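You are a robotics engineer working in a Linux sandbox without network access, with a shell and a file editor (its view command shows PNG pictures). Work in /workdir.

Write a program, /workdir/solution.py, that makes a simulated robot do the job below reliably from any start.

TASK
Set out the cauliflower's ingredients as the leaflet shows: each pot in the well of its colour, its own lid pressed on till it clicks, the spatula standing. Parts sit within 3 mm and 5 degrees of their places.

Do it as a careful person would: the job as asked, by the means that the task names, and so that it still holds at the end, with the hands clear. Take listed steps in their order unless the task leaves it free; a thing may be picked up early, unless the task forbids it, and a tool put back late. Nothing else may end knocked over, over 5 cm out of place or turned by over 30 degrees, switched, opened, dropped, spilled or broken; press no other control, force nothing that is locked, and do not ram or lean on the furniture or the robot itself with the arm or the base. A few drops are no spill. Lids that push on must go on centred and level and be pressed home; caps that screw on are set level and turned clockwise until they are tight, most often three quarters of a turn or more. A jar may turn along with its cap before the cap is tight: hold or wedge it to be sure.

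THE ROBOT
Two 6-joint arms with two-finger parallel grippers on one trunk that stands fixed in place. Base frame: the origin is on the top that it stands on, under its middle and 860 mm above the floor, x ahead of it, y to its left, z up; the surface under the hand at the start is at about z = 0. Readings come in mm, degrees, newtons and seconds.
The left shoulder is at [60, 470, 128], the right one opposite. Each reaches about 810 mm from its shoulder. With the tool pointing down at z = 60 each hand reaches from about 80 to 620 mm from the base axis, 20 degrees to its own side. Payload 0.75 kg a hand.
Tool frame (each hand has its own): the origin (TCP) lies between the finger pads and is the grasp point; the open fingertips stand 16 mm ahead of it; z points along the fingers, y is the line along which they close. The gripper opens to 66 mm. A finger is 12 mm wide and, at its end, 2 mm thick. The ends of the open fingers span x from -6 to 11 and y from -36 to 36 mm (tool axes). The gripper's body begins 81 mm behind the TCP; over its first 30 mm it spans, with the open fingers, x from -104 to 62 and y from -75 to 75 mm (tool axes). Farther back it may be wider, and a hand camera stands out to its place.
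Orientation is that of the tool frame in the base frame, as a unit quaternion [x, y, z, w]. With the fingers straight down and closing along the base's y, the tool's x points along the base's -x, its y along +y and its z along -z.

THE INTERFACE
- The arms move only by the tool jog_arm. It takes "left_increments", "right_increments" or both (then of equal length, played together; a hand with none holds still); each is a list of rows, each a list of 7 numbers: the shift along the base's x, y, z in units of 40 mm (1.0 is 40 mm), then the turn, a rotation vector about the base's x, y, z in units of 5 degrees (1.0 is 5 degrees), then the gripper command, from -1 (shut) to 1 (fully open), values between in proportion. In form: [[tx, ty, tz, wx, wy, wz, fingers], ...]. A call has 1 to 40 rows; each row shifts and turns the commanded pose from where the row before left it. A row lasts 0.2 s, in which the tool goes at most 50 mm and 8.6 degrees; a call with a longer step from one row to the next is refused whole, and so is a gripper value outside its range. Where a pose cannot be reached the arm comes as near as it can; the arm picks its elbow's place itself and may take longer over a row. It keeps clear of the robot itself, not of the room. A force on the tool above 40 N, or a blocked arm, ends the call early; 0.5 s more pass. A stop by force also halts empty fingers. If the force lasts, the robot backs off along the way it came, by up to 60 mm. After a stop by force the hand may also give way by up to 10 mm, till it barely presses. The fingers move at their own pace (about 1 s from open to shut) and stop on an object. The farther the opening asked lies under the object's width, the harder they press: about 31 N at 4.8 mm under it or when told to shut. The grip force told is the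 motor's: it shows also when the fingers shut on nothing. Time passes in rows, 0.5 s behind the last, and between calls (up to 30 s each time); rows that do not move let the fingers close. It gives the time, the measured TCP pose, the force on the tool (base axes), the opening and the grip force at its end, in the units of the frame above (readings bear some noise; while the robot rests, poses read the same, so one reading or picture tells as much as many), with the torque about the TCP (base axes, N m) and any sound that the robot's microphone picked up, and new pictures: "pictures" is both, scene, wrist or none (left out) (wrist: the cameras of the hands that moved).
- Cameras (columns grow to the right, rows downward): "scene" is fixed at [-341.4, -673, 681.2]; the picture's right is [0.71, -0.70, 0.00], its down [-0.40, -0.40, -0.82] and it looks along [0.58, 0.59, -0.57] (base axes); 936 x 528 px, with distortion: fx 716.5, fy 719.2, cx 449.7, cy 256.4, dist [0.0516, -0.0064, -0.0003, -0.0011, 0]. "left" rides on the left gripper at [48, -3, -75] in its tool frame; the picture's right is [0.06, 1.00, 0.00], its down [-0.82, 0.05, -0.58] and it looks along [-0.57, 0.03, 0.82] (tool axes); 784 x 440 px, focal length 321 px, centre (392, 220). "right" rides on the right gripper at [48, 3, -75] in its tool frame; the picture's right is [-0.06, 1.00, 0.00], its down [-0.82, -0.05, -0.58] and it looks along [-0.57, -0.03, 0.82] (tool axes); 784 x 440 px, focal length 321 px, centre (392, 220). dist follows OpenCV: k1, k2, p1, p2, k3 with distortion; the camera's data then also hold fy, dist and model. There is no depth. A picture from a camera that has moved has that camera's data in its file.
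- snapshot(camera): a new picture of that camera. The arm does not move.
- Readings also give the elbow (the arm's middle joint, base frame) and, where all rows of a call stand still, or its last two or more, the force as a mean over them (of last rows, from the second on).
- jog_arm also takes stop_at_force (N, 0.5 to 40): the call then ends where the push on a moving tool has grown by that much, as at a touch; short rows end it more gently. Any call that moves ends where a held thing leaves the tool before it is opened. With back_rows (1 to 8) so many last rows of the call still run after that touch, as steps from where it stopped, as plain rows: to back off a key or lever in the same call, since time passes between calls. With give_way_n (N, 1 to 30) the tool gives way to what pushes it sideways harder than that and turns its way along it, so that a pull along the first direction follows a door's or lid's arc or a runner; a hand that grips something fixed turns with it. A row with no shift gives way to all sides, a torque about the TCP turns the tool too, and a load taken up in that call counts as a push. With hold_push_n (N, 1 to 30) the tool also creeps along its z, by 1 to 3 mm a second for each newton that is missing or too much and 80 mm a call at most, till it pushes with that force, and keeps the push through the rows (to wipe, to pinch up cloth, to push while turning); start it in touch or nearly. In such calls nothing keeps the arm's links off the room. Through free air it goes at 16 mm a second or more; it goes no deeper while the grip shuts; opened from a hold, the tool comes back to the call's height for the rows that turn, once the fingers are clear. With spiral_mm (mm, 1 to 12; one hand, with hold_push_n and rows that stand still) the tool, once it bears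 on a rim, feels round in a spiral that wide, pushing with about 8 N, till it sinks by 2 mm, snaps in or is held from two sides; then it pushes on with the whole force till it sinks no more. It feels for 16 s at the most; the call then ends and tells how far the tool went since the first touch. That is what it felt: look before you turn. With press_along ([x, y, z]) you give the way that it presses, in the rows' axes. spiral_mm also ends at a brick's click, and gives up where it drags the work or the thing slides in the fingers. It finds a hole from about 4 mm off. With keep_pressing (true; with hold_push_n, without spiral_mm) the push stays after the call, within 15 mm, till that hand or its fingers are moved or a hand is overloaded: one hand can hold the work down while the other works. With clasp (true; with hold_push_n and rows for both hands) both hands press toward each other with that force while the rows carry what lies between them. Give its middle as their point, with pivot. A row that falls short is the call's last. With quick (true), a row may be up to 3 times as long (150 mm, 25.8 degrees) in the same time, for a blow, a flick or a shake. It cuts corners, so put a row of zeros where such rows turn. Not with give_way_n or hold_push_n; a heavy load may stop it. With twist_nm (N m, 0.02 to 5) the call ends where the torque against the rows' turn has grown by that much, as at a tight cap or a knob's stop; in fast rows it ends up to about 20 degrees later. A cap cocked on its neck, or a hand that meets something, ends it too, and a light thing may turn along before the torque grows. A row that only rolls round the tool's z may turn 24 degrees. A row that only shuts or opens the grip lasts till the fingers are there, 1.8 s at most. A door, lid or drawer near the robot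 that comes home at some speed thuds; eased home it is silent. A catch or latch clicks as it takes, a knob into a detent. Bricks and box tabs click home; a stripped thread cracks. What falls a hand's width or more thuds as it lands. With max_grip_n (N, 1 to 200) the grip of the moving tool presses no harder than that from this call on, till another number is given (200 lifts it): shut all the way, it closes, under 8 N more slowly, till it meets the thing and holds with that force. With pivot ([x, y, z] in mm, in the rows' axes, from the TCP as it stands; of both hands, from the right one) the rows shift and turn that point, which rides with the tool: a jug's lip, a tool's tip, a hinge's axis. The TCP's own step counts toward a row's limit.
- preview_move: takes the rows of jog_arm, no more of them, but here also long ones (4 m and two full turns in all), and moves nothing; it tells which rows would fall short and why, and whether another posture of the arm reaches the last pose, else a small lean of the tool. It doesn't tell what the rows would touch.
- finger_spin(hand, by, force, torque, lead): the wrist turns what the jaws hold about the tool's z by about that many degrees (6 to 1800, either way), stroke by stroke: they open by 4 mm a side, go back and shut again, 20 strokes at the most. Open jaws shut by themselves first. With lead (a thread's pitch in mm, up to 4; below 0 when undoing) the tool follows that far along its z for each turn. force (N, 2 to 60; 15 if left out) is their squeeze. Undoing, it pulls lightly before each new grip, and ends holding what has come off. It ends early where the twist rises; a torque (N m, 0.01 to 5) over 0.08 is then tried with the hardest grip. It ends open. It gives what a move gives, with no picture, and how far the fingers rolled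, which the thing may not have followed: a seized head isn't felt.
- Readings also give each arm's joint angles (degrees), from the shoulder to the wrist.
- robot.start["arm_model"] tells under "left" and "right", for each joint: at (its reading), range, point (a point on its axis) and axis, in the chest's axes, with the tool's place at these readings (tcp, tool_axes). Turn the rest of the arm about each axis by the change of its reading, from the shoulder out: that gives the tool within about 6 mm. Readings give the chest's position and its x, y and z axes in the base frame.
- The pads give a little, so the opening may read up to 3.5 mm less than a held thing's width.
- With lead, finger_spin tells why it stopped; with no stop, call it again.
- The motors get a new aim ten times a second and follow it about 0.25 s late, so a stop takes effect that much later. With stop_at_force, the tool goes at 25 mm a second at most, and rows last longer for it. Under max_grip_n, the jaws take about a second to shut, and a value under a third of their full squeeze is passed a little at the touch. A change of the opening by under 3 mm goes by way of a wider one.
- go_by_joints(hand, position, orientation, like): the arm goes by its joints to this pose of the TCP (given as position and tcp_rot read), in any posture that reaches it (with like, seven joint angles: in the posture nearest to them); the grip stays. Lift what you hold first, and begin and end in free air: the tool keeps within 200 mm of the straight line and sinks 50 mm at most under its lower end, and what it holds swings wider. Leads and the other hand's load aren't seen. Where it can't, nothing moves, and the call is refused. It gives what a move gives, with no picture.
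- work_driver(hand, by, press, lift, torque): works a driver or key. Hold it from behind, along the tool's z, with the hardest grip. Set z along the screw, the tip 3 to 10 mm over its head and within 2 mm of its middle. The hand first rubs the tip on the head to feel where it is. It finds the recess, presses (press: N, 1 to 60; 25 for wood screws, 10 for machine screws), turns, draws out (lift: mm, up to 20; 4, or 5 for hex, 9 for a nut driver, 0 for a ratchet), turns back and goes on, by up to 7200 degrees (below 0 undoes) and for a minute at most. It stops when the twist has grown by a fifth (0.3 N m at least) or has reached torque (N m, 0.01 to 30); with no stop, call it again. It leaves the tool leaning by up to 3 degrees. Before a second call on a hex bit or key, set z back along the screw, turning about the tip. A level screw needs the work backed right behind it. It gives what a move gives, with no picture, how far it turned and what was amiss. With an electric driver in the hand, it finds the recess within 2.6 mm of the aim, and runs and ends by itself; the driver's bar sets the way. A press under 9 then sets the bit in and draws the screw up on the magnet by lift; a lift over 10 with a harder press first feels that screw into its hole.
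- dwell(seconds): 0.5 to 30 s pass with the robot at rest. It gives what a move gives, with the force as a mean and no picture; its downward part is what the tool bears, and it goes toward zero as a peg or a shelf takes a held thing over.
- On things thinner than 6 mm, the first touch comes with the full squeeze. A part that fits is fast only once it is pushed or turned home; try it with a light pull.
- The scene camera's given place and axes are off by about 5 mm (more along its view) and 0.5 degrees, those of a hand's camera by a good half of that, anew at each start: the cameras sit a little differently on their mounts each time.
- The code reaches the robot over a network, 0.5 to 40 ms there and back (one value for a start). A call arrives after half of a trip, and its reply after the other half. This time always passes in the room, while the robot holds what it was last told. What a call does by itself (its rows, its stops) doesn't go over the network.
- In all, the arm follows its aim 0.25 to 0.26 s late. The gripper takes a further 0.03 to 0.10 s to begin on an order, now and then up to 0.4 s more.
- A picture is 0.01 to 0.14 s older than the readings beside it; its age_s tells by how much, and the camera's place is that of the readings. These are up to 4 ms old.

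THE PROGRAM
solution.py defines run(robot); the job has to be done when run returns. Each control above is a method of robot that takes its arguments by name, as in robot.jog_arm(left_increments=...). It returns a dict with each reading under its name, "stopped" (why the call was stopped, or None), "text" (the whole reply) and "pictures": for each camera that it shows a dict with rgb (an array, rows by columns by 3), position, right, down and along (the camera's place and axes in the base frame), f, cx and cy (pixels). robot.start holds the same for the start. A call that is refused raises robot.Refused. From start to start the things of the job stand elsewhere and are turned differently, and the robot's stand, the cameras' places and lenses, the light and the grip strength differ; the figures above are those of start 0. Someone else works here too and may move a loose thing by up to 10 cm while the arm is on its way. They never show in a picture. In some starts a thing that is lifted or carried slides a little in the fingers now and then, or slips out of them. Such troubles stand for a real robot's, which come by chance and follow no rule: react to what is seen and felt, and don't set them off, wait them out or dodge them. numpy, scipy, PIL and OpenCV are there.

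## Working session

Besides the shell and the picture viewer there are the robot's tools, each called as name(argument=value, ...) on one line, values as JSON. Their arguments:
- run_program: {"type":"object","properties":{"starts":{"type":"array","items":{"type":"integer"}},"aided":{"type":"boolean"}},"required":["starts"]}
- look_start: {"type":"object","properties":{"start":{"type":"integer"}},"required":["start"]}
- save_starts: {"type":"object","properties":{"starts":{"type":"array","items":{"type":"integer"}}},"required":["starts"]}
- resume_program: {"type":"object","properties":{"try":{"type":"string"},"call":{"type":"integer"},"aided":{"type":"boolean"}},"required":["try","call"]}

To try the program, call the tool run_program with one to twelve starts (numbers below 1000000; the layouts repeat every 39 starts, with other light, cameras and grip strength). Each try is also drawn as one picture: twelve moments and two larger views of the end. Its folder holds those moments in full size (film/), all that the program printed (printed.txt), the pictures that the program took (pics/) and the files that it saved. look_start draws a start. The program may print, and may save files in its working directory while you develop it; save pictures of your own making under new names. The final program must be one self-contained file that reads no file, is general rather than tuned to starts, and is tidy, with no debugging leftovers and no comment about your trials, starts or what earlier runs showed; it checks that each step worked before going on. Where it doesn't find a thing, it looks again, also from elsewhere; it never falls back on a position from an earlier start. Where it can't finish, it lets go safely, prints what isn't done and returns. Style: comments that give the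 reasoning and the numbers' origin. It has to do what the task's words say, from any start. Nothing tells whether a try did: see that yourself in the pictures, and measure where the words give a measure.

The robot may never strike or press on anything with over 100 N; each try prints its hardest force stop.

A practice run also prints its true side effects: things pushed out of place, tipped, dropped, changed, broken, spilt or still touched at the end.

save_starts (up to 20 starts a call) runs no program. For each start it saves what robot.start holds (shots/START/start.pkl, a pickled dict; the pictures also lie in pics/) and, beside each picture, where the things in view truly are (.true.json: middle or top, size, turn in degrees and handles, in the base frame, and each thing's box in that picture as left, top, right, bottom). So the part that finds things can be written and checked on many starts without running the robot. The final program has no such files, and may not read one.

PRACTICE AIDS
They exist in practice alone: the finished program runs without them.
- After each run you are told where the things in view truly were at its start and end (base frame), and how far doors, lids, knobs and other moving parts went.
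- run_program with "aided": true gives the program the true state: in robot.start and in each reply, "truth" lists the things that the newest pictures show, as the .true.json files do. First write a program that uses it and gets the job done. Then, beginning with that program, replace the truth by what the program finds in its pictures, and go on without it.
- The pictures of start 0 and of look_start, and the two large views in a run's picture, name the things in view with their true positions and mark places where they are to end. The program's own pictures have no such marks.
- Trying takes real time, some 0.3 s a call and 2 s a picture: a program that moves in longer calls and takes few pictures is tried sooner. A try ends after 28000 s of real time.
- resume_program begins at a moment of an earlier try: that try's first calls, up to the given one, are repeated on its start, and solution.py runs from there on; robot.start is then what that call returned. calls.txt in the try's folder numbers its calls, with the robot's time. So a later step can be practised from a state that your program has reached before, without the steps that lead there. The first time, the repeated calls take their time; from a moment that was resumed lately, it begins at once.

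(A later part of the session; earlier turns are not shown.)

```bash
cd /workdir && cat src/40_parts.py
```

```text
# ------------------------------------------------------------------------------------- parts


def upright(top, axis=EZ):
    """The pose of a round part whose top lies at a point."""
    return Pose(top, turn_onto(EZ, axis) if axis[2] > -0.999 else DOWN)


class Part:
    """Something to be put in place. Its frame lies in the middle of its top, z out of the top."""

    def __init__(self, block, kind, colour, radius, height):
        self.block, self.kind, self.colour, self.name = block, kind, colour, f"{colour} {kind}"
        self.radius, self.height = radius, height
        self.pose, self.last_seen = None, None
        self.placed = False
        self.handled = False    # it has been in a hand, so it may be anywhere, in any posture
        self.snapped = False    # a lid that has clicked onto its pot
        self.sightings = []     # views that show it where it now is
        self.attempts, self.tried = 0, []   # carries begun, and tool poses of those that failed

    def middle(self, pose=None):
        return (pose or self.pose) @ (-self.height / 2 * EZ)

    def lose(self):
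        self.last_seen = self.pose or self.last_seen
        self.pose, self.placed, self.sightings = None, False, []

    def gaps(self, pose):
        """How far each point of the shape is above the surface beneath it."""
        corners = pose @ self.shape
        return corners[:, 2] - self.block.ground(corners)

    def resting(self, middle, axis):
        """The pose with this axis that stands on whatever surface is under its lowest point."""
        pose = self.posed(middle + axis * self.height / 2, axis)
        heights = (pose @ self.shape)[:, 2]
        return pose + -EZ * self.gaps(pose)[heights < heights.min() + 1].min()

    def edges(self, view, pose, reach, held=False):
        """Measures the outline. A held part lies before the fingers, not behind them."""
        points, tangents, outward, crease, glossy = self.outline(view, pose, reach, held)
        return view.edges(points, tangents, outward, self.colour, reach,
                          view.whole if held else view.clear, crease, glossy)

    def slid(self, view, pose):
        """The pose shifted on its level to where the outline best meets the paint's border."""
        middle = self.middle(pose)
        shift = view.best_shift(*self.outline(view, pose, 0, False)[:3], self.colour, 11 * view.scale(middle))
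        return pose + (view.on_level(view.project(middle) + shift, middle[2]) - middle)

    def fit(self, views, pose, shift, turn, reach_mm, held=False):
        """Fits the pose to the views, expecting it to be off by about shift and turn."""
        expected, spread = pose, np.r_[np.ones(3) * shift, np.ones(3) * turn]
        for share in (1, 0.6, 0.3) + (0.2,) * held + (0, 0):
            reaches = [int(max(2, min(share * reach_mm * v.scale(pose.p), 30))) for v in views]
            edges = [self.edges(v, pose, reach, held) for v, reach in zip(views, reaches)]
            pose = pose.nudged(robust_step(edges, pose.p, spread, pose.step_to(expected),
                                           max(reaches))[0])
        return pose

    def fit_held(self, view, held):
        """Merit and pose of the part in the fingers, from a view placed in the tool frame.

        Between parallel pads it can slide along x and z and turn about y, and little else. It
        rarely does, so the farther a fit strays from what was expected, the better it must be.
        """
        tries = []
        for slide, turn, handicap in ((0.8, 0.015, 0), (2.5, 0.08, 0.04), (6, 0.3, 0.1)):
            for tipped in (0, -turn, turn) if handicap > 0.05 else (0,):
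                pose = self.fit([view], held.nudged(np.array([0, 0, 0, 0, tipped, 0])),
                                np.array([slide, 0.5, slide]), np.array([0.02, turn, 0.02]),
                                1 + slide, held=True)
                tries.append((self.merit([view], pose, held=True) - handicap, pose))
        return max(tries, key=lambda t: t[0])

    def merit(self, views, pose, held=False):
        """The share of the part's looks that the views bear out; little if little is in view."""
        found, faces = [], []
        for view in views:
            tolerance = max(1.0, 0.45 * view.scale(pose.p))
            found.append(agreement([self.edges(view, pose, int(2 + tolerance), held)], tolerance))
            faces.append(self.face_agreement(view, pose))
        found, faces = np.concatenate(found), [f for f in faces if f is not None]
        return found.sum() / max(len(found) + 4, 55) * (0.4 + 0.6 * np.mean(faces or [0.8]))

    def oddness(self, pose):
        """How unlikely (0 to about 0.3) it is that the part has come to rest in this pose."""
        gaps, corners = self.gaps(pose), pose @ self.shape
        if self.handled and np.all(self.block.ground(corners) == BLOCK[2]):
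            # A well may hold it at any angle. A lid may lie on a pot, which stands 24 mm proud;
            # but a bare pot with its pale filling also looks a little like a lid.
            is_lid = self.kind == "lid"
            return (0.3 * (gaps.min() < WELL_FLOOR - BLOCK[2] - 4) + 0.1 * (pose.axis[2] < -0.5)
                    + 0.4 * ramp(gaps.min() - 24 * is_lid, 4, 12) + 0.12 * is_lid)
        tilt = np.arccos(min(abs(pose.axis[2]), 1))
        # To lean, it needs an edge under it or beside it.
        wider = corners + 6 * unit((corners - corners.mean(0)) * [1, 1, 0])
        unpropped = 8 * DEG < tilt < 82 * DEG and np.ptp(self.block.ground(wider)) == 0
        return (0.2 * ramp(abs(gaps.min()), 3, 9) + 0.15 * unpropped
                + (0.03 if self.handled and self.kind == "lid" else 0.15) * (pose.axis[2] < -0.5))

    def mimicry(self, view, pose):
        """How far (0 to 1) the outline merely traces the ring or the painted floor of the well."""
        pixels, well = view.project(self.outline(view, pose, 0, False)[0]), self.block.well(self.colour)
        traced = [abs(np.linalg.norm((view.on_level(pixels, z) - well)[:, :2], axis=1)
                      - WELLS[self.colour][2] - beyond) < 1.3
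                  for z, beyond in ((BLOCK[2], RING[1]), (WELL_FLOOR, 0))]
        return ramp(np.any(traced, 0).mean(), 0.25, 0.45)

    def belief(self, views, pose):
        return self.merit(views, pose) - self.oddness(pose) - 0.4 * self.mimicry(views[-1], pose)

    def overlaps(self, pose, other):
        """Whether in this pose the part would be well inside another one."""
        x, y, z = other.pose.inverse() @ self.middle(pose) + other.height / 2 * EZ
        return (outside(np.hypot(x, y) - other.radius, abs(z) - other.height / 2)
                < min(self.radius, self.height / 2) - 5)

    def in_sight(self, view, pose=None):
        """The share of the part that lies in the view's clear area."""
        return view.shows(view.project((pose or self.pose) @ self.shape)).mean()

    def paint_shown(self, view):
        """The share of the part's silhouette that shows its paint."""
        elsewhere = view.clear.copy()
        view.cover(elsewhere, self.pose @ self.shape, 0)
        pixels = view.paint(self.colour)[view.clear > elsewhere]
        return pixels.sum() / max(len(pixels), 1)

    def miss(self, pose):
        """How far a pose is from the part's place: at its middle, and in angle."""
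        return length(self.middle(pose) - self.middle(self.home)), angle(pose.axis, EZ)


class Round(Part):
    """A pot or a lid."""

    def __init__(self, block, kind, colour):
        is_lid = kind == "lid"
        super().__init__(block, kind, colour, WELLS[colour][2] + LID_OVERHANG * is_lid,
                         LID_HEIGHT if is_lid else POT_HEIGHT)
        self.side = LID_DISC if is_lid else POT_HEIGHT      # height of the full-width cylinder
        self.chamfer = 0 if is_lid else POT_CHAMFER
        self.wall = (0.5 * is_lid, self.side - self.chamfer)    # depths between which it is straight
        self.entry = LID_HEIGHT - LID_DISC if is_lid else BLOCK[2] - WELL_FLOOR
        self.patch = (self.radius, self.height / 2)     # size and depth of its painted part
        rim = spokes(EZ, 20)
        self.shape = np.vstack([rim * self.radius, rim * self.radius - self.side * EZ]
                               + [rim * (self.radius - 3.5) - self.height * EZ] * is_lid)

    posed = staticmethod(upright)

    def take_in(self, pot):
        """A lid that has snapped on takes its pot along, so the two become one tall part."""
        self.name, self.height, self.entry = f"{pot.name} with its lid", pot.height + LID_DISC, pot.entry
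        self.shape = np.vstack([self.shape[:20], pot.shape[20:] - LID_DISC * EZ])

    @property
    def home(self):
        return upright(self.block.well(self.colour, WELL_FLOOR + POT_HEIGHT + LID_DISC * (self.kind == "lid")))

    def turns(self, pose, count):
        """Rotations that are as good as the pose's; those with a level y come first."""
        across = cross(EZ, pose.axis)
        first = unit(across) if length(across) > 0.05 else EY
        first = unit(first - (first @ pose.axis) * pose.axis)
        frame = np.column_stack([cross(first, pose.axis), first, pose.axis])
        return [frame @ about_z(k * 2 * np.pi / count) for k in range(count)]

    def outline(self, view, pose, reach, held):
        """The silhouette, the rim, and the label's or the filling's border.

        A held part is often over a well or a pot of its own paint: its wall is then sought only
        once its top has settled where it must be.
        """
        axis, r, eye = pose.axis, self.radius, view.pose.p - pose.p
        out = spokes(axis, 64 if held else 40)
        along, facing = cross(axis, out), out @ eye > r
        top_seen, foot_seen = axis @ eye > 0, axis @ eye < -self.side
        with_wall = not (held and top_seen and reach > 3)
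        sets = []       # points, tangents, outward, crease, glossy

        def circle(radius, depth, keep, outward, crease, glossy):
            sets.append([np.broadcast_to(a, shape)[keep] for a, shape in zip(
                (radius * out - depth * axis, along, outward, crease, glossy),
                [out.shape] * 3 + [len(out)] * 2)])

        circle(r, self.wall[0], (facing | top_seen) & (with_wall | ~facing),
               out if top_seen else axis, facing & top_seen, facing & (not top_seen))
        if with_wall:
            # Seen from the side, the far edge of the foot's chamfer makes the silhouette.
            beyond = self.chamfer * (abs(out @ eye) > abs(axis @ eye + self.side))[:, None]
            circle(r - beyond, self.wall[1] + beyond, facing | foot_seen, out if foot_seen else -axis,
                   facing & foot_seen, facing & (not foot_seen))
        if top_seen and self.kind == "lid":
            circle(r * LID_LABEL, 0, facing | True, -out, 0, 0)
        elif top_seen:      # beyond the far inner edge lies the inner wall, with no clear border
            circle(r - POT_WALL, 0, out @ eye > r - POT_WALL, -out, 1, 0)
        aside = eye - (eye @ axis) * axis
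        if length(aside) > 1.3 * r and with_wall:
            depths = np.arange(3, self.side - 1, 4)[:, None] * axis
            for sign in (-1, 1):
                flank = rotation(sign * np.arccos(r / length(aside)) * axis) @ unit(aside)
                sets.append((r * flank - depths, np.tile(axis, (len(depths), 1)),
                             np.tile(flank, (len(depths), 1)), np.zeros(len(depths)), np.ones(len(depths))))
        points, tangents, outward, crease, glossy = (np.concatenate(a) for a in zip(*sets))
        return pose.p + points, tangents, outward, crease, glossy

    def face_agreement(self, view, pose):
        """How well the end that faces the camera looks as it should; None if it is edge-on."""
        top_seen = (view.pose.p - self.middle(pose)) @ pose.axis > 0
        centre = pose.p if top_seen else pose.p - self.height * pose.axis
        eye = unit(view.pose.p - centre)
        steep = eye @ pose.axis if top_seen else -eye @ pose.axis
        filling = self.kind == "pot" and top_seen and pose.axis[2] > 0.5
        if filling:     # it shows behind the near rim
            centre = centre + 0.3 * self.radius * (eye - steep * pose.axis)
        radii = [0.3] if filling else [0.6] if self.kind == "lid" else [0.25, 0.5, 0.7]
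        pixels = view.project(centre + self.radius * np.vstack([r * spokes(pose.axis, 12) for r in radii]))
        pixels = pixels[view.shows(pixels)]
        if steep < (0.7 if filling else 0.3) or len(pixels) < 6:
            return None
        rgb = view.colours(pixels[None])
        painted = paint_share(rgb, self.colour).mean()
        if self.kind == "lid":
            return min(1.0, 1.2 * paint_share(rgb, "white").mean()) if top_seen else painted
        if filling:
            return 0.8 if self.colour == "yellow" else 1 - painted      # butter is yellow itself
        # A toppled pot: the brightness of its foot varies by a tenth, that of its mouth by a third.
        brightness = np.log(rgb.max(2) + 1)
        plain = painted * ramp(np.mean(abs(brightness - np.median(brightness))), 0.28, 0.14)
        return 1 - plain if top_seen else plain

    def settled(self, views, pose):
        """The pose made exact if the part evidently stands or lies flat on a surface."""
        axis, middle = pose.axis, self.middle(pose)
        if abs(axis[2]) > np.cos(9 * DEG):
            axis, turn = EZ * np.sign(axis[2]), 1e-4
        elif abs(axis[2]) < np.sin(9 * DEG):
            axis, turn = unit(axis * [1, 1, 0]), np.array([1e-4, 1e-4, 0.1])
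        else:
            return pose
        height = self.middle(self.resting(middle, axis))[2]
        if abs(height - middle[2]) > 11:
            return pose
        # A picture tells the direction to a thing better than its distance.
        flat = self.resting(views[-1].on_level(views[-1].project(middle), height), axis)
        flat = self.fit(views, flat, np.array([3, 3, 0.3]), turn, 2.5)
        return flat if self.belief(views, flat) > self.belief(views, pose) - 0.06 else pose

    def guesses(self, view, pixel):
        """Poses from which to start fitting: upright, leaning, lying and upside down."""
        ring = spokes(EZ, 8)
        lying = list(ring) if self.kind == "pot" or self.handled else []
        for axis in [EZ] + [unit(0.7 * way + EZ) for way in ring[::2]] + lying + [-EZ] * self.handled:
            middle = view.on_level(pixel, 20)
            for _ in range(2):
                middle = view.on_level(pixel, self.middle(self.resting(middle, axis))[2])
            yield self.resting(middle, axis)
        if self.handled and length(view.project(self.middle(self.home)) - pixel) < 30 * view.scale(self.home.p):
            yield self.home
            yield self.home + self.entry * EZ


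class Spatula(Part):
    """A rounded blade on a round handle. Its x runs across the blade, its y through it."""

    def __init__(self, block):
        super().__init__(block, "spatula", "pink", BLADE[0] / 2, SPATULA_LENGTH)
        self.entry, self.patch = BLOCK[2] - WELL_FLOOR, (14, BLADE[2] / 2)
        signs = np.array([(x, y, z) for x in (-1, 1) for y in (-1, 1) for z in (-1, 1)])
        self.core = signs * (BLADE / 2 - BLADE_ROUNDING) - BLADE[2] / 2 * EZ
        self.shape = np.vstack([signs * BLADE / 2 - BLADE[2] / 2 * EZ] + [
            HANDLE_RADIUS * spokes(EZ, 8) - depth * EZ for depth in np.linspace(BLADE[2], self.height, 4)])

    @property
    def home(self):
        """As in the leaflet, the blade stands along the rows."""
        return Pose(self.block.well("pink", WELL_FLOOR + self.height), self.block.pose.R @ about_z(np.pi / 2))

    def posed(self, top, axis):
        across = unit(cross(EZ, axis)) if axis[2] < 0.99 else EY
        return Pose(top, np.column_stack([across, cross(axis, across), axis]))

    def turns(self, pose, count=2):
        return [pose.R, pose.R @ about_z(np.pi)]

    def miss(self, pose):
        return super().miss(pose)[0], min(length(rotvec(R @ self.home.R.T)) for R in self.turns(pose))

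    def gaps(self, pose):
        foot = pose @ (-self.height * EZ)
        in_hole = length((foot - self.block.well("pink"))[:2]) < 8
        return super().gaps(pose) + in_hole * self.entry

    def oddness(self, pose):
        return 0.2 * ramp(abs(self.gaps(pose).min()), 4, 12)

    def outline(self, view, pose, reach, held):
        """The blade's silhouette."""
        corners, sets = pose @ self.core, []
        hull = corners[cv2.convexHull(view.project(corners).astype(np.float32), returnPoints=False).ravel()]
        for a, b in zip(hull, np.roll(hull, -1, 0)):
            count = max(1, int(length(b - a) / 2))
            out = unit(cross(b - a, a - view.pose.p))
            out = out * np.sign(out @ (a - corners.mean(0)))
            sets += [(a + (k + 0.5) / count * (b - a) + BLADE_ROUNDING * out, unit(b - a), out)
                     for k in range(count)]
        return (*map(np.array, zip(*sets)), 0, 0)

    def edges(self, view, pose, reach, held=False):
        """Measures the blade and, once that has settled, the handle where the blade leaves it free."""
        blade = super().edges(view, pose, reach, held)
        if reach > 8 and not held:
            return blade
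        eye = view.pose.p - pose.p
        flank = unit(cross(pose.axis, eye))
        sets = [(pose.p - depth * pose.axis + HANDLE_RADIUS * side, pose.axis, side)
                for depth in np.arange(BLADE[2] + 4, self.height - self.entry * (not held), 5)
                for side in (flank, -flank)]
        sets += [(pose.p - self.height * pose.axis + HANDLE_RADIUS * out, cross(pose.axis, out), out)
                 for out in spokes(pose.axis, 32) if held and out @ eye > HANDLE_RADIUS]
        mask = view.clear.copy()
        view.cover(mask, pose @ self.shape[:8], 0)
        handle = view.edges(*map(np.array, zip(*sets)), "wood", reach, mask, glossy=1)
        return [np.concatenate(pair) for pair in zip(blade, handle)]

    def face_agreement(self, view, pose):
        pixels = view.project(pose @ np.array([(x, 0, -z) for x in (-8, 0, 8) for z in (8, 20, 32)]))
        pixels = pixels[view.shows(pixels)]
        return paint_share(view.colours(pixels[None]), self.colour).mean() if len(pixels) else None

    def settled(self, views, pose):
        return self.fit(views, pose, 2, 0.05, 2)

    def guesses(self, view, pixel):
        """Standing in the holder or in the block, turned any way, or lying."""
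        for floor in (BOARD[2], WELL_FLOOR):
            top = view.on_level(pixel, floor + self.height - BLADE[2] / 2) + BLADE[2] / 2 * EZ
            for turn in np.arange(4) * np.pi / 4:
                yield Pose(top, about_z(turn))
        for axis in list(spokes(EZ, 12)) * self.handled:
            blade = view.on_level(pixel, self.block.ground(view.on_level(pixel, 20)) + HANDLE_RADIUS)
            yield self.posed(blade + BLADE[2] / 2 * axis, axis)


def on_table(point):
    """Whether a point lies where parts can be: short of leaflet and wall, hob and bowl."""
    far = 215 if abs(point[1]) < 200 else 330
    return -330 < point[0] < far and -560 < point[1] < 520


def identify(starts, others, views, view):
    """Which of the parts and poses to start from leads to the best fit: belief, part, pose.

    The other parts may mislead: oil in the teal pot looks green, for one.
    """
    tries = []
    for part, pose in starts:
        pose = part.fit([view], pose, 4, 0.25, 4)
        tries.append((part.merit([view], pose) - 0.5 * part.oddness(pose), part, pose))
    tries.sort(key=lambda t: -t[0])
    judged = []
    for first, part, pose in tries[:5]:
        if first > 0.6 * tries[0][0]:
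            seen = [v for v in views if v is not view and part.in_sight(v, pose) > 0.7] + [view]
            for refit in [pose] + [part.fit(seen, pose, reach, 0.2, reach) for reach in (2.5, 6)]:
                refit = part.settled(seen, refit)
                clash = any(part.overlaps(refit, other) for other in others)
                judged.append((part.belief(seen, refit) - 0.25 * clash, part, refit))
    return max(judged, key=lambda t: t[0], default=(0, None, None))


def patches(own, others, view):
    """Where the view may show a loose part of one colour: promise, pixel, and the lid if it is a label."""
    loose, mask = [p for p in own if not p.placed], view.clear.copy()
    colour, size = loose[0].colour, loose[0].patch[0]
    # A well and a pot in it have the same paint; only what was handled can have got there.
    if not any(p.handled for p in loose):
        view.cover(mask, loose[0].block.ring(colour), 2)
        for part in own:
            if part.placed:
                view.cover(mask, part.pose @ part.shape, 3)
    for pixel, hull in view.blobs(colour, mask):
        points = [view.on_level(pixel, z) for z in ((10, 125) if colour == "pink" else (25, 25))]
        share = np.sqrt(cv2.contourArea(hull) / np.pi) / size / [view.scale(p) for p in points]
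        if any(map(on_table, points)) and share[0] > 0.55 and share[1] < 2.2:
            whole = view.shows(hull[:, 0] + 4 * unit(hull[:, 0] - pixel), mask).mean()
            yield whole ** 4 * min(share[1], 1) ** 2 * np.sqrt(view.scale(points[0])), pixel, None
    for part in others:
        view.cover(mask, part.pose @ part.shape, 0)
    for lid in (p for p in loose if p.kind == "lid"):
        for pixel in view.labels(colour, LID_LABEL * lid.radius):
            point = view.on_level(pixel, 20)
            if on_table(point) and view.shows(pixel[None], mask)[0]:
                yield 0.7 * np.sqrt(view.scale(point)), pixel, lid


def detect(parts, colour, views, earlier=()):
    """Seeks the loose parts of a colour in the views. Gives {part: (merit, pose)}.

    Earlier views help to judge and to fit what is found, but are not searched themselves.
    """
    own = [p for p in parts if p.colour == colour]
    loose, others = [p for p in own if not p.placed], [p for p in parts if p.pose and p not in own]
    candidates = [(view, *patch) for view in views if loose for patch in patches(own, others, view)]
    found = {}
    for view, _, pixel, lid in sorted(candidates, key=lambda c: -c[1])[:12]:
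        if any(merit > 0.6 and length(view.project(pose @ (-part.patch[1] * EZ)) - pixel)
               < part.radius * view.scale(pose.p) for part, (merit, pose) in found.items()):
            continue
        if lid:     # the pixel is the middle of its top
            starts = [(lid, upright(view.on_level(pixel, pose.p[2]), pose.axis))
                      for pose in lid.guesses(view, pixel) if pose.axis[2] > 0.5]
        else:
            starts = [(part, part.slid(view, pose)) for part in loose for pose in part.guesses(view, pixel)]
        merit, part, pose = identify(starts, others, [*earlier, *views], view)
        if merit > max(0.4, found.get(part, (0,))[0]):
            found[part] = (merit, pose)
    if len(found) == 2:
        worse, better = sorted(found, key=lambda p: found[p][0])
        if length(worse.middle(found[worse][1]) - better.middle(found[better][1])) < worse.radius:
            del found[worse]
    return found
```

run_program(starts=[20,34,36,38,40,45,51,58], aided=true)

```text
start 20: the program ran to its end; ended at 893 s after 364 calls; force stops 0; side effects: none; picture: runs/021_start20/film.png
truly, at the start (base frame, mm): orange parmesan pot middle [121.0, 231.0, 27.0], turned -101.0 degrees; yellow butter pot middle [422.0, 300.0, 25.0], turned -98.0 degrees; teal oil pot middle [206.0, 503.0, 32.0], turned -40.0 degrees; purple garlic pot middle [264.0, 322.0, 32.0], turned 180.0 degrees; blue salt pot middle [339.0, 324.0, 32.0], turned -83.0 degrees; red pepper pot middle [423.0, 158.0, 20.0], turned -173.0 degrees; green herbs pot middle [421.0, 241.0, 24.0], turned 77.0 degrees; pink mini spatula middle [355.0, -270.0, 75.0], turned -90.0 degrees; orange parmesan lid middle [87.0, -87.0, 8.0], turned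 -178.0 degrees; yellow butter lid middle [409.0, -256.0, 16.0], turned 170.0 degrees; teal oil lid middle [121.0, -167.0, 11.0], turned -4.0 degrees; purple garlic lid middle [189.0, -244.0, 20.0], turned 31.0 degrees; blue salt lid middle [299.0, -253.0, 20.0], turned -127.0 degrees; red pepper lid middle [125.0, -255.0, 11.0], turned -108.0 degrees; green herbs lid middle [189.0, -180.0, 20.0], turned -110.0 degrees; walnut prep block middle [270.0, 100.0, 30.0], turned -90.0 degrees
truly, at the end (base frame, mm): orange parmesan pot middle [319.0, 213.0, 52.0], turned -124.0 degrees; yellow butter pot middle [319.0, 133.0, 52.0], turned -139.0 degrees; teal oil pot middle [318.0, 56.0, 52.0], turned -116.0 degrees; purple garlic pot middle [319.0, -16.0, 52.0], turned 139.0 degrees; blue salt pot middle [230.0, 176.0, 52.0], turned -113.0 degrees; red pepper pot middle [229.0, 96.0, 52.0], turned 171.0 degrees; green herbs pot middle [231.0, 25.0, 52.0], turned -24.0 degrees; pink mini spatula middle [225.0, -32.0, 95.0], turned -89.0 degrees; orange parmesan lid middle [319.0, 213.0, 74.0], turned -143.0 degrees; yellow butter lid middle [319.0, 133.0, 74.0], turned -162.0 degrees; teal oil lid middle [318.0, 56.0, 74.0], turned 46.0 degrees; purple garlic lid middle [319.0, -16.0, 74.0], turned 31.0 degrees; blue salt lid middle [230.0, 176.0, 74.0], turned -80.0 degrees; red pepper lid middle [229.0, 96.0, 74.0], turned 128.0 degrees; green herbs lid middle [231.0, 25.0, 74.0], turned -95.0 degrees; small mixing bowl middle [375.0, -435.0, 39.0], turned -90.0 degrees
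truly, parts that move: hot plate dial turns from 0 (shut) to -240 (open) degrees: -0 at the start, -0 to -0 on the way, -0 at the end
Trouble: the right arm fell short: stopped in row 17 (right hand): the held thing left the tool; the commanded pose is now the measured one
All parts are in their places.

start 34: the program ran to its end; ended at 737 s after 332 calls; force stops 0; side effects: none; picture: runs/021_start34/film.png
truly, at the start (base frame, mm): orange parmesan pot middle [264.0, 387.0, 32.0], turned 68.0 degrees; yellow butter pot middle [430.0, 314.0, 20.0], turned -24.0 degrees; teal oil pot middle [339.0, 255.0, 32.0], turned -71.0 degrees; purple garlic pot middle [444.0, 109.0, 17.0], turned -90.0 degrees; blue salt pot middle [381.0, 409.0, 32.0], turned -134.0 degrees; red pepper pot middle [165.0, 314.0, 32.0], turned 125.0 degrees; green herbs pot middle [168.0, 240.0, 32.0], turned 100.0 degrees; pink mini spatula middle [355.0, -370.0, 75.0], turned -90.0 degrees; orange parmesan lid middle [97.0, -211.0, 8.0], turned 48.0 degrees; yellow butter lid middle [448.0, -387.0, 8.0], turned -88.0 degrees; teal oil lid middle [236.0, -330.0, 20.0], turned 155.0 degrees; purple garlic lid middle [387.0, -316.0, 20.0], turned -31.0 degrees; blue salt lid middle [176.0, -197.0, 20.0], turned -4.0 degrees; red pepper lid middle [120.0, -342.0, 8.0], turned -74.0 degrees; green herbs lid middle [144.0, -66.0, 20.0], turned -93.0 degrees; walnut prep block middle [270.0, 0.0, 30.0], turned -90.0 degrees
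truly, at the end (base frame, mm): orange parmesan pot middle [319.0, 112.0, 52.0], turned 9.0 degrees; yellow butter pot middle [319.0, 32.0, 52.0], turned -63.0 degrees; teal oil pot middle [319.0, -44.0, 52.0], turned -93.0 degrees; purple garlic pot middle [318.0, -117.0, 52.0], turned 47.0 degrees; blue salt pot middle [231.0, 76.0, 52.0], turned -139.0 degrees; red pepper pot middle [231.0, -4.0, 52.0], turned 110.0 degrees; green herbs pot middle [231.0, -75.0, 52.0], turned 84.0 degrees; pink mini spatula middle [225.0, -133.0, 95.0], turned -92.0 degrees; orange parmesan lid middle [319.0, 112.0, 74.0], turned -21.0 degrees; yellow butter lid middle [319.0, 32.0, 74.0], turned -48.0 degrees; teal oil lid middle [319.0, -44.0, 74.0], turned 175.0 degrees; purple garlic lid middle [318.0, -117.0, 74.0], turned 22.0 degrees; blue salt lid middle [231.0, 76.0, 74.0], turned 1.0 degrees; red pepper lid middle [231.0, -4.0, 74.0], turned -63.0 degrees; green herbs lid middle [231.0, -75.0, 74.0], turned -38.0 degrees; steel pot middle [385.0, 635.0, 139.0], turned -90.0 degrees
truly, parts that move: dial turns from 0 (shut) to 355 (open) degrees: 0 at the start, 0 to 0 on the way, 0 at the end; hot plate dial turns from 0 (shut) to -240 (open) degrees: -0 at the start, -0 to -0 on the way, -0 at the end
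All parts are in their places.

start 36: the program ran to its end; ended at 690 s after 300 calls; force stops 0; side effects: none; picture: runs/021_start36/film.png
truly, at the start (base frame, mm): orange parmesan pot middle [396.0, 266.0, 32.0], turned 36.0 degrees; yellow butter pot middle [245.0, 159.0, 32.0], turned 38.0 degrees; teal oil pot middle [491.0, 242.0, 20.0], turned -89.0 degrees; purple garlic pot middle [163.0, 240.0, 20.0], turned 5.0 degrees; blue salt pot middle [192.0, -25.0, 32.0], turned -91.0 degrees; red pepper pot middle [135.0, 164.0, 20.0], turned 122.0 degrees; green herbs pot middle [256.0, 312.0, 32.0], turned -15.0 degrees; pink mini spatula middle [405.0, -420.0, 75.0], turned -90.0 degrees; orange parmesan lid middle [355.0, -278.0, 20.0], turned 55.0 degrees; yellow butter lid middle [331.0, -362.0, 20.0], turned -59.0 degrees; teal oil lid middle [169.0, -220.0, 11.0], turned -26.0 degrees; purple garlic lid middle [477.0, -288.0, 8.0], turned 156.0 degrees; blue salt lid middle [459.0, -440.0, 16.0], turned 142.0 degrees; red pepper lid middle [195.0, -108.0, 20.0], turned -15.0 degrees; green herbs lid middle [221.0, -452.0, 20.0], turned -102.0 degrees; walnut prep block middle [320.0, -50.0, 30.0], turned -90.0 degrees
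truly, at the end (base frame, mm): orange parmesan pot middle [369.0, 61.0, 52.0], turned 6.0 degrees; yellow butter pot middle [369.0, -18.0, 52.0], turned 41.0 degrees; teal oil pot middle [368.0, -95.0, 52.0], turned -118.0 degrees; purple garlic pot middle [368.0, -167.0, 52.0], turned -17.0 degrees; blue salt pot middle [280.0, 24.0, 52.0], turned -70.0 degrees; red pepper pot middle [281.0, -55.0, 52.0], turned 141.0 degrees; green herbs pot middle [281.0, -126.0, 52.0], turned -30.0 degrees; pink mini spatula middle [275.0, -183.0, 95.0], turned -91.0 degrees; orange parmesan lid middle [369.0, 61.0, 74.0], turned 85.0 degrees; yellow butter lid middle [369.0, -18.0, 74.0], turned 1.0 degrees; teal oil lid middle [368.0, -95.0, 74.0], turned -3.0 degrees; purple garlic lid middle [368.0, -167.0, 74.0], turned -139.0 degrees; blue salt lid middle [280.0, 24.0, 74.0], turned -163.0 degrees; red pepper lid middle [281.0, -55.0, 74.0], turned 26.0 degrees; green herbs lid middle [281.0, -126.0, 74.0], turned -52.0 degrees; steel pot middle [435.0, 585.0, 139.0], turned -90.0 degrees
truly, parts that move: hot plate dial turns from 0 (shut) to -240 (open) degrees: -0 at the start, -0 to -0 on the way, -0 at the end; dial turns from 0 (shut) to 355 (open) degrees: 0 at the start, 0 to 0 on the way, 0 at the end
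All parts are in their places.

start 38: the program ran to its end; ended at 682 s after 302 calls; force stops 0; side effects: none; picture: runs/021_start38/film.png
truly, at the start (base frame, mm): orange parmesan pot middle [160.0, 136.0, 25.0], turned 43.0 degrees; yellow butter pot middle [404.0, 194.0, 32.0], turned 75.0 degrees; teal oil pot middle [307.0, 204.0, 32.0], turned -107.0 degrees; purple garlic pot middle [392.0, 298.0, 32.0], turned -133.0 degrees; blue salt pot middle [197.0, 248.0, 32.0], turned 0.0 degrees; red pepper pot middle [472.0, 174.0, 20.0], turned -107.0 degrees; green herbs pot middle [477.0, 75.0, 20.0], turned 24.0 degrees; pink mini spatula middle [405.0, -420.0, 75.0], turned -90.0 degrees; orange parmesan lid middle [244.0, -453.0, 20.0], turned -148.0 degrees; yellow butter lid middle [136.0, -273.0, 8.0], turned -141.0 degrees; teal oil lid middle [220.0, -373.0, 20.0], turned 99.0 degrees; purple garlic lid middle [239.0, -268.0, 20.0], turned -174.0 degrees; blue salt lid middle [502.0, -332.0, 8.0], turned 108.0 degrees; red pepper lid middle [459.0, -224.0, 14.0], turned -71.0 degrees; green herbs lid middle [374.0, -244.0, 20.0], turned 10.0 degrees; walnut prep block middle [320.0, -50.0, 30.0], turned -90.0 degrees
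truly, at the end (base frame, mm): orange parmesan pot middle [368.0, 61.0, 52.0], turned 16.0 degrees; yellow butter pot middle [369.0, -18.0, 52.0], turned 55.0 degrees; teal oil pot middle [369.0, -94.0, 52.0], turned -96.0 degrees; purple garlic pot middle [369.0, -166.0, 52.0], turned 166.0 degrees; blue salt pot middle [281.0, 25.0, 52.0], turned -1.0 degrees; red pepper pot middle [280.0, -55.0, 52.0], turned -127.0 degrees; green herbs pot middle [281.0, -126.0, 52.0], turned -11.0 degrees; pink mini spatula middle [276.0, -183.0, 95.0], turned -91.0 degrees; orange parmesan lid middle [368.0, 61.0, 74.0], turned -98.0 degrees; yellow butter lid middle [369.0, -18.0, 74.0], turned -151.0 degrees; teal oil lid middle [369.0, -94.0, 74.0], turned 114.0 degrees; purple garlic lid middle [369.0, -166.0, 74.0], turned -179.0 degrees; blue salt lid middle [281.0, 25.0, 74.0], turned 158.0 degrees; red pepper lid middle [280.0, -55.0, 74.0], turned 41.0 degrees; green herbs lid middle [281.0, -126.0, 74.0], turned 9.0 degrees; steel pot middle [435.0, 585.0, 139.0], turned -90.0 degrees
truly, parts that move: hot plate dial turns from 0 (shut) to -240 (open) degrees: -0 at the start, -0 to -0 on the way, -0 at the end
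All parts are in their places.

start 40: the program ran to its end; ended at 770 s after 329 calls; force stops 0; side effects: none; picture: runs/021_start40/film.png
truly, at the start (base frame, mm): orange parmesan pot middle [419.0, 431.0, 32.0], turned 30.0 degrees; yellow butter pot middle [494.0, 258.0, 22.0], turned 86.0 degrees; teal oil pot middle [291.0, 457.0, 32.0], turned 7.0 degrees; purple garlic pot middle [151.0, 343.0, 20.0], turned -55.0 degrees; blue salt pot middle [223.0, 410.0, 32.0], turned 119.0 degrees; red pepper pot middle [270.0, 338.0, 32.0], turned 109.0 degrees; green herbs pot middle [491.0, 116.0, 17.0], turned 93.0 degrees; pink mini spatula middle [405.0, -320.0, 75.0], turned -90.0 degrees; orange parmesan lid middle [235.0, -162.0, 20.0], turned -90.0 degrees; yellow butter lid middle [160.0, -195.0, 8.0], turned -3.0 degrees; teal oil lid middle [202.0, -323.0, 20.0], turned 134.0 degrees; purple garlic lid middle [191.0, -74.0, 20.0], turned -111.0 degrees; blue salt lid middle [475.0, -158.0, 8.0], turned 81.0 degrees; red pepper lid middle [300.0, -327.0, 20.0], turned 65.0 degrees; green herbs lid middle [262.0, -239.0, 20.0], turned -56.0 degrees; walnut prep block middle [320.0, 50.0, 30.0], turned -90.0 degrees
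truly, at the end (base frame, mm): orange parmesan pot middle [368.0, 163.0, 52.0], turned 46.0 degrees; yellow butter pot middle [367.0, 82.0, 52.0], turned -116.0 degrees; teal oil pot middle [368.0, 7.0, 52.0], turned -52.0 degrees; purple garlic pot middle [368.0, -65.0, 52.0], turned -66.0 degrees; blue salt pot middle [281.0, 126.0, 52.0], turned 79.0 degrees; red pepper pot middle [281.0, 47.0, 52.0], turned 79.0 degrees; green herbs pot middle [281.0, -26.0, 52.0], turned -98.0 degrees; pink mini spatula middle [275.0, -83.0, 95.0], turned -90.0 degrees; orange parmesan lid middle [368.0, 163.0, 74.0], turned -60.0 degrees; yellow butter lid middle [367.0, 82.0, 74.0], turned 27.0 degrees; teal oil lid middle [368.0, 7.0, 74.0], turned 144.0 degrees; purple garlic lid middle [368.0, -65.0, 74.0], turned -84.0 degrees; blue salt lid middle [281.0, 126.0, 74.0], turned 146.0 degrees; red pepper lid middle [281.0, 47.0, 74.0], turned 110.0 degrees; green herbs lid middle [281.0, -26.0, 74.0], turned -45.0 degrees; small mixing bowl middle [425.0, -485.0, 39.0], turned -90.0 degrees
truly, parts that move: hot plate dial turns from 0 (shut) to -240 (open) degrees: -0 at the start, -0 to -0 on the way, -0 at the end
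All parts are in their places.

start 45: the program ran to its end; ended at 748 s after 312 calls; force stops 0; side effects: none; picture: runs/021_start45/film.png
truly, at the start (base frame, mm): orange parmesan pot middle [143.0, 282.0, 20.0], turned -39.0 degrees; yellow butter pot middle [447.0, 326.0, 32.0], turned -10.0 degrees; teal oil pot middle [334.0, 147.0, 32.0], turned 108.0 degrees; purple garlic pot middle [470.0, 36.0, 20.0], turned -146.0 degrees; blue salt pot middle [282.0, 333.0, 32.0], turned 150.0 degrees; red pepper pot middle [269.0, 235.0, 32.0], turned -156.0 degrees; green herbs pot middle [478.0, 105.0, 25.0], turned -90.0 degrees; pink mini spatula middle [405.0, -420.0, 75.0], turned -90.0 degrees; orange parmesan lid middle [179.0, -204.0, 16.0], turned -58.0 degrees; yellow butter lid middle [207.0, -426.0, 20.0], turned 5.0 degrees; teal oil lid middle [473.0, -448.0, 8.0], turned 46.0 degrees; purple garlic lid middle [165.0, -280.0, 8.0], turned -46.0 degrees; blue salt lid middle [401.0, -322.0, 20.0], turned 26.0 degrees; red pepper lid middle [469.0, -283.0, 8.0], turned -51.0 degrees; green herbs lid middle [278.0, -271.0, 20.0], turned 0.0 degrees; walnut prep block middle [320.0, -50.0, 30.0], turned -90.0 degrees
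truly, at the end (base frame, mm): orange parmesan pot middle [368.0, 61.0, 52.0], turned -3.0 degrees; yellow butter pot middle [368.0, -18.0, 52.0], turned -110.0 degrees; teal oil pot middle [368.0, -94.0, 52.0], turned 98.0 degrees; purple garlic pot middle [368.0, -166.0, 52.0], turned -151.0 degrees; blue salt pot middle [279.0, 25.0, 52.0], turned 121.0 degrees; red pepper pot middle [281.0, -53.0, 52.0], turned -161.0 degrees; green herbs pot middle [281.0, -125.0, 52.0], turned 179.0 degrees; pink mini spatula middle [275.0, -183.0, 95.0], turned -89.0 degrees; orange parmesan lid middle [368.0, 61.0, 74.0], turned -5.0 degrees; yellow butter lid middle [368.0, -18.0, 74.0], turned 46.0 degrees; teal oil lid middle [368.0, -94.0, 74.0], turned -136.0 degrees; purple garlic lid middle [368.0, -166.0, 74.0], turned -34.0 degrees; blue salt lid middle [279.0, 25.0, 74.0], turned 36.0 degrees; red pepper lid middle [281.0, -53.0, 74.0], turned 0.0 degrees; green herbs lid middle [281.0, -125.0, 74.0], turned 20.0 degrees; steel pot middle [435.0, 585.0, 139.0], turned -90.0 degrees
truly, parts that move: hot plate dial turns from 0 (shut) to -240 (open) degrees: -0 at the start, -0 to -0 on the way, -0 at the end
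Trouble: the right arm fell short: stopped in row 13 (right hand): the held thing left the tool; the commanded pose is now the measured one
All parts are in their places.

start 51: the program ran to its end; ended at 699 s after 322 calls; force stops 0; side effects: none; picture: runs/021_start51/film.png
truly, at the start (base frame, mm): orange parmesan pot middle [383.0, 230.0, 32.0], turned -23.0 degrees; yellow butter pot middle [472.0, 282.0, 25.0], turned 76.0 degrees; teal oil pot middle [347.0, 305.0, 32.0], turned 2.0 degrees; purple garlic pot middle [418.0, 354.0, 32.0], turned -175.0 degrees; blue salt pot middle [413.0, 152.0, 32.0], turned -23.0 degrees; red pepper pot middle [204.0, 174.0, 32.0], turned 13.0 degrees; green herbs pot middle [473.0, -4.0, 20.0], turned 70.0 degrees; pink mini spatula middle [405.0, -420.0, 75.0], turned -90.0 degrees; orange parmesan lid middle [232.0, -422.0, 20.0], turned -41.0 degrees; yellow butter lid middle [370.0, -262.0, 20.0], turned -132.0 degrees; teal oil lid middle [461.0, -428.0, 15.0], turned 86.0 degrees; purple garlic lid middle [446.0, -328.0, 20.0], turned -135.0 degrees; red pepper lid middle [152.0, -215.0, 8.0], turned -106.0 degrees; green herbs lid middle [462.0, -234.0, 13.0], turned -34.0 degrees; walnut prep block middle [320.0, -50.0, 30.0], turned -90.0 degrees; ingredient board middle [320.0, -50.0, 17.0], turned -90.0 degrees
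truly, at the end (base frame, mm): orange parmesan pot middle [369.0, 61.0, 52.0], turned -28.0 degrees; yellow butter pot middle [369.0, -19.0, 52.0], turned 24.0 degrees; teal oil pot middle [369.0, -94.0, 52.0], turned -49.0 degrees; purple garlic pot middle [369.0, -166.0, 52.0], turned 155.0 degrees; blue salt pot middle [280.0, 24.0, 52.0], turned -43.0 degrees; red pepper pot middle [281.0, -54.0, 52.0], turned 15.0 degrees; green herbs pot middle [280.0, -125.0, 52.0], turned 73.0 degrees; pink mini spatula middle [275.0, -182.0, 95.0], turned -90.0 degrees; orange parmesan lid middle [368.0, 61.0, 74.0], turned -1.0 degrees; yellow butter lid middle [369.0, -19.0, 74.0], turned -102.0 degrees; teal oil lid middle [369.0, -94.0, 74.0], turned 129.0 degrees; purple garlic lid middle [369.0, -166.0, 74.0], turned -104.0 degrees; blue salt lid middle [280.0, 24.0, 74.0], turned 130.0 degrees; red pepper lid middle [280.0, -54.0, 74.0], turned -117.0 degrees; green herbs lid middle [280.0, -125.0, 74.0], turned 67.0 degrees; steel pot middle [435.0, 585.0, 139.0], turned -90.0 degrees
truly, parts that move: hot plate dial turns from 0 (shut) to -240 (open) degrees: -0 at the start, -0 to -0 on the way, -0 at the end; dial turns from 0 (shut) to 355 (open) degrees: 0 at the start, 0 to 0 on the way, 0 at the end
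All parts are in their places.

start 58: the program ran to its end; ended at 732 s after 311 calls; force stops 0; side effects: none; picture: runs/021_start58/film.png
truly, at the start (base frame, mm): orange parmesan pot middle [217.0, 348.0, 32.0], turned -142.0 degrees; yellow butter pot middle [166.0, 177.0, 20.0], turned 35.0 degrees; teal oil pot middle [472.0, 285.0, 26.0], turned 85.0 degrees; purple garlic pot middle [469.0, 94.0, 20.0], turned -5.0 degrees; blue salt pot middle [393.0, 231.0, 32.0], turned -83.0 degrees; red pepper pot middle [398.0, 307.0, 32.0], turned -56.0 degrees; green herbs pot middle [147.0, 96.0, 17.0], turned -91.0 degrees; pink mini spatula middle [405.0, -420.0, 75.0], turned -90.0 degrees; orange parmesan lid middle [169.0, -185.0, 14.0], turned 14.0 degrees; yellow butter lid middle [141.0, -343.0, 8.0], turned -106.0 degrees; teal oil lid middle [420.0, -335.0, 20.0], turned 68.0 degrees; blue salt lid middle [459.0, -244.0, 16.0], turned -82.0 degrees; red pepper lid middle [486.0, -316.0, 8.0], turned 87.0 degrees; green herbs lid middle [322.0, -457.0, 20.0], turned -111.0 degrees; walnut prep block middle [320.0, -50.0, 30.0], turned -90.0 degrees; ingredient board middle [320.0, -50.0, 17.0], turned -90.0 degrees
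truly, at the end (base frame, mm): orange parmesan pot middle [368.0, 61.0, 52.0], turned -161.0 degrees; yellow butter pot middle [368.0, -19.0, 52.0], turned 88.0 degrees; teal oil pot middle [368.0, -94.0, 52.0], turned 23.0 degrees; purple garlic pot middle [368.0, -167.0, 52.0], turned -49.0 degrees; blue salt pot middle [281.0, 25.0, 52.0], turned -103.0 degrees; red pepper pot middle [281.0, -54.0, 52.0], turned -130.0 degrees; green herbs pot middle [280.0, -126.0, 52.0], turned -120.0 degrees; pink mini spatula middle [276.0, -183.0, 95.0], turned -91.0 degrees; orange parmesan lid middle [369.0, 61.0, 75.0], turned 51.0 degrees; yellow butter lid middle [368.0, -19.0, 74.0], turned -107.0 degrees; teal oil lid middle [368.0, -94.0, 74.0], turned 73.0 degrees; purple garlic lid middle [368.0, -167.0, 74.0], turned 23.0 degrees; blue salt lid middle [281.0, 25.0, 74.0], turned 18.0 degrees; red pepper lid middle [281.0, -54.0, 74.0], turned 147.0 degrees; green herbs lid middle [280.0, -126.0, 74.0], turned -41.0 degrees; steel pot middle [435.0, 585.0, 139.0], turned -90.0 degrees
truly, parts that move: hot plate dial turns from 0 (shut) to -240 (open) degrees: -0 at the start, -0 to -0 on the way, -0 at the end; dial turns from 0 (shut) to 355 (open) degrees: 0 at the start, 0 to 0 on the way, 0 at the end
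Trouble: the yellow pot is no longer where it was
All parts are in their places.
```

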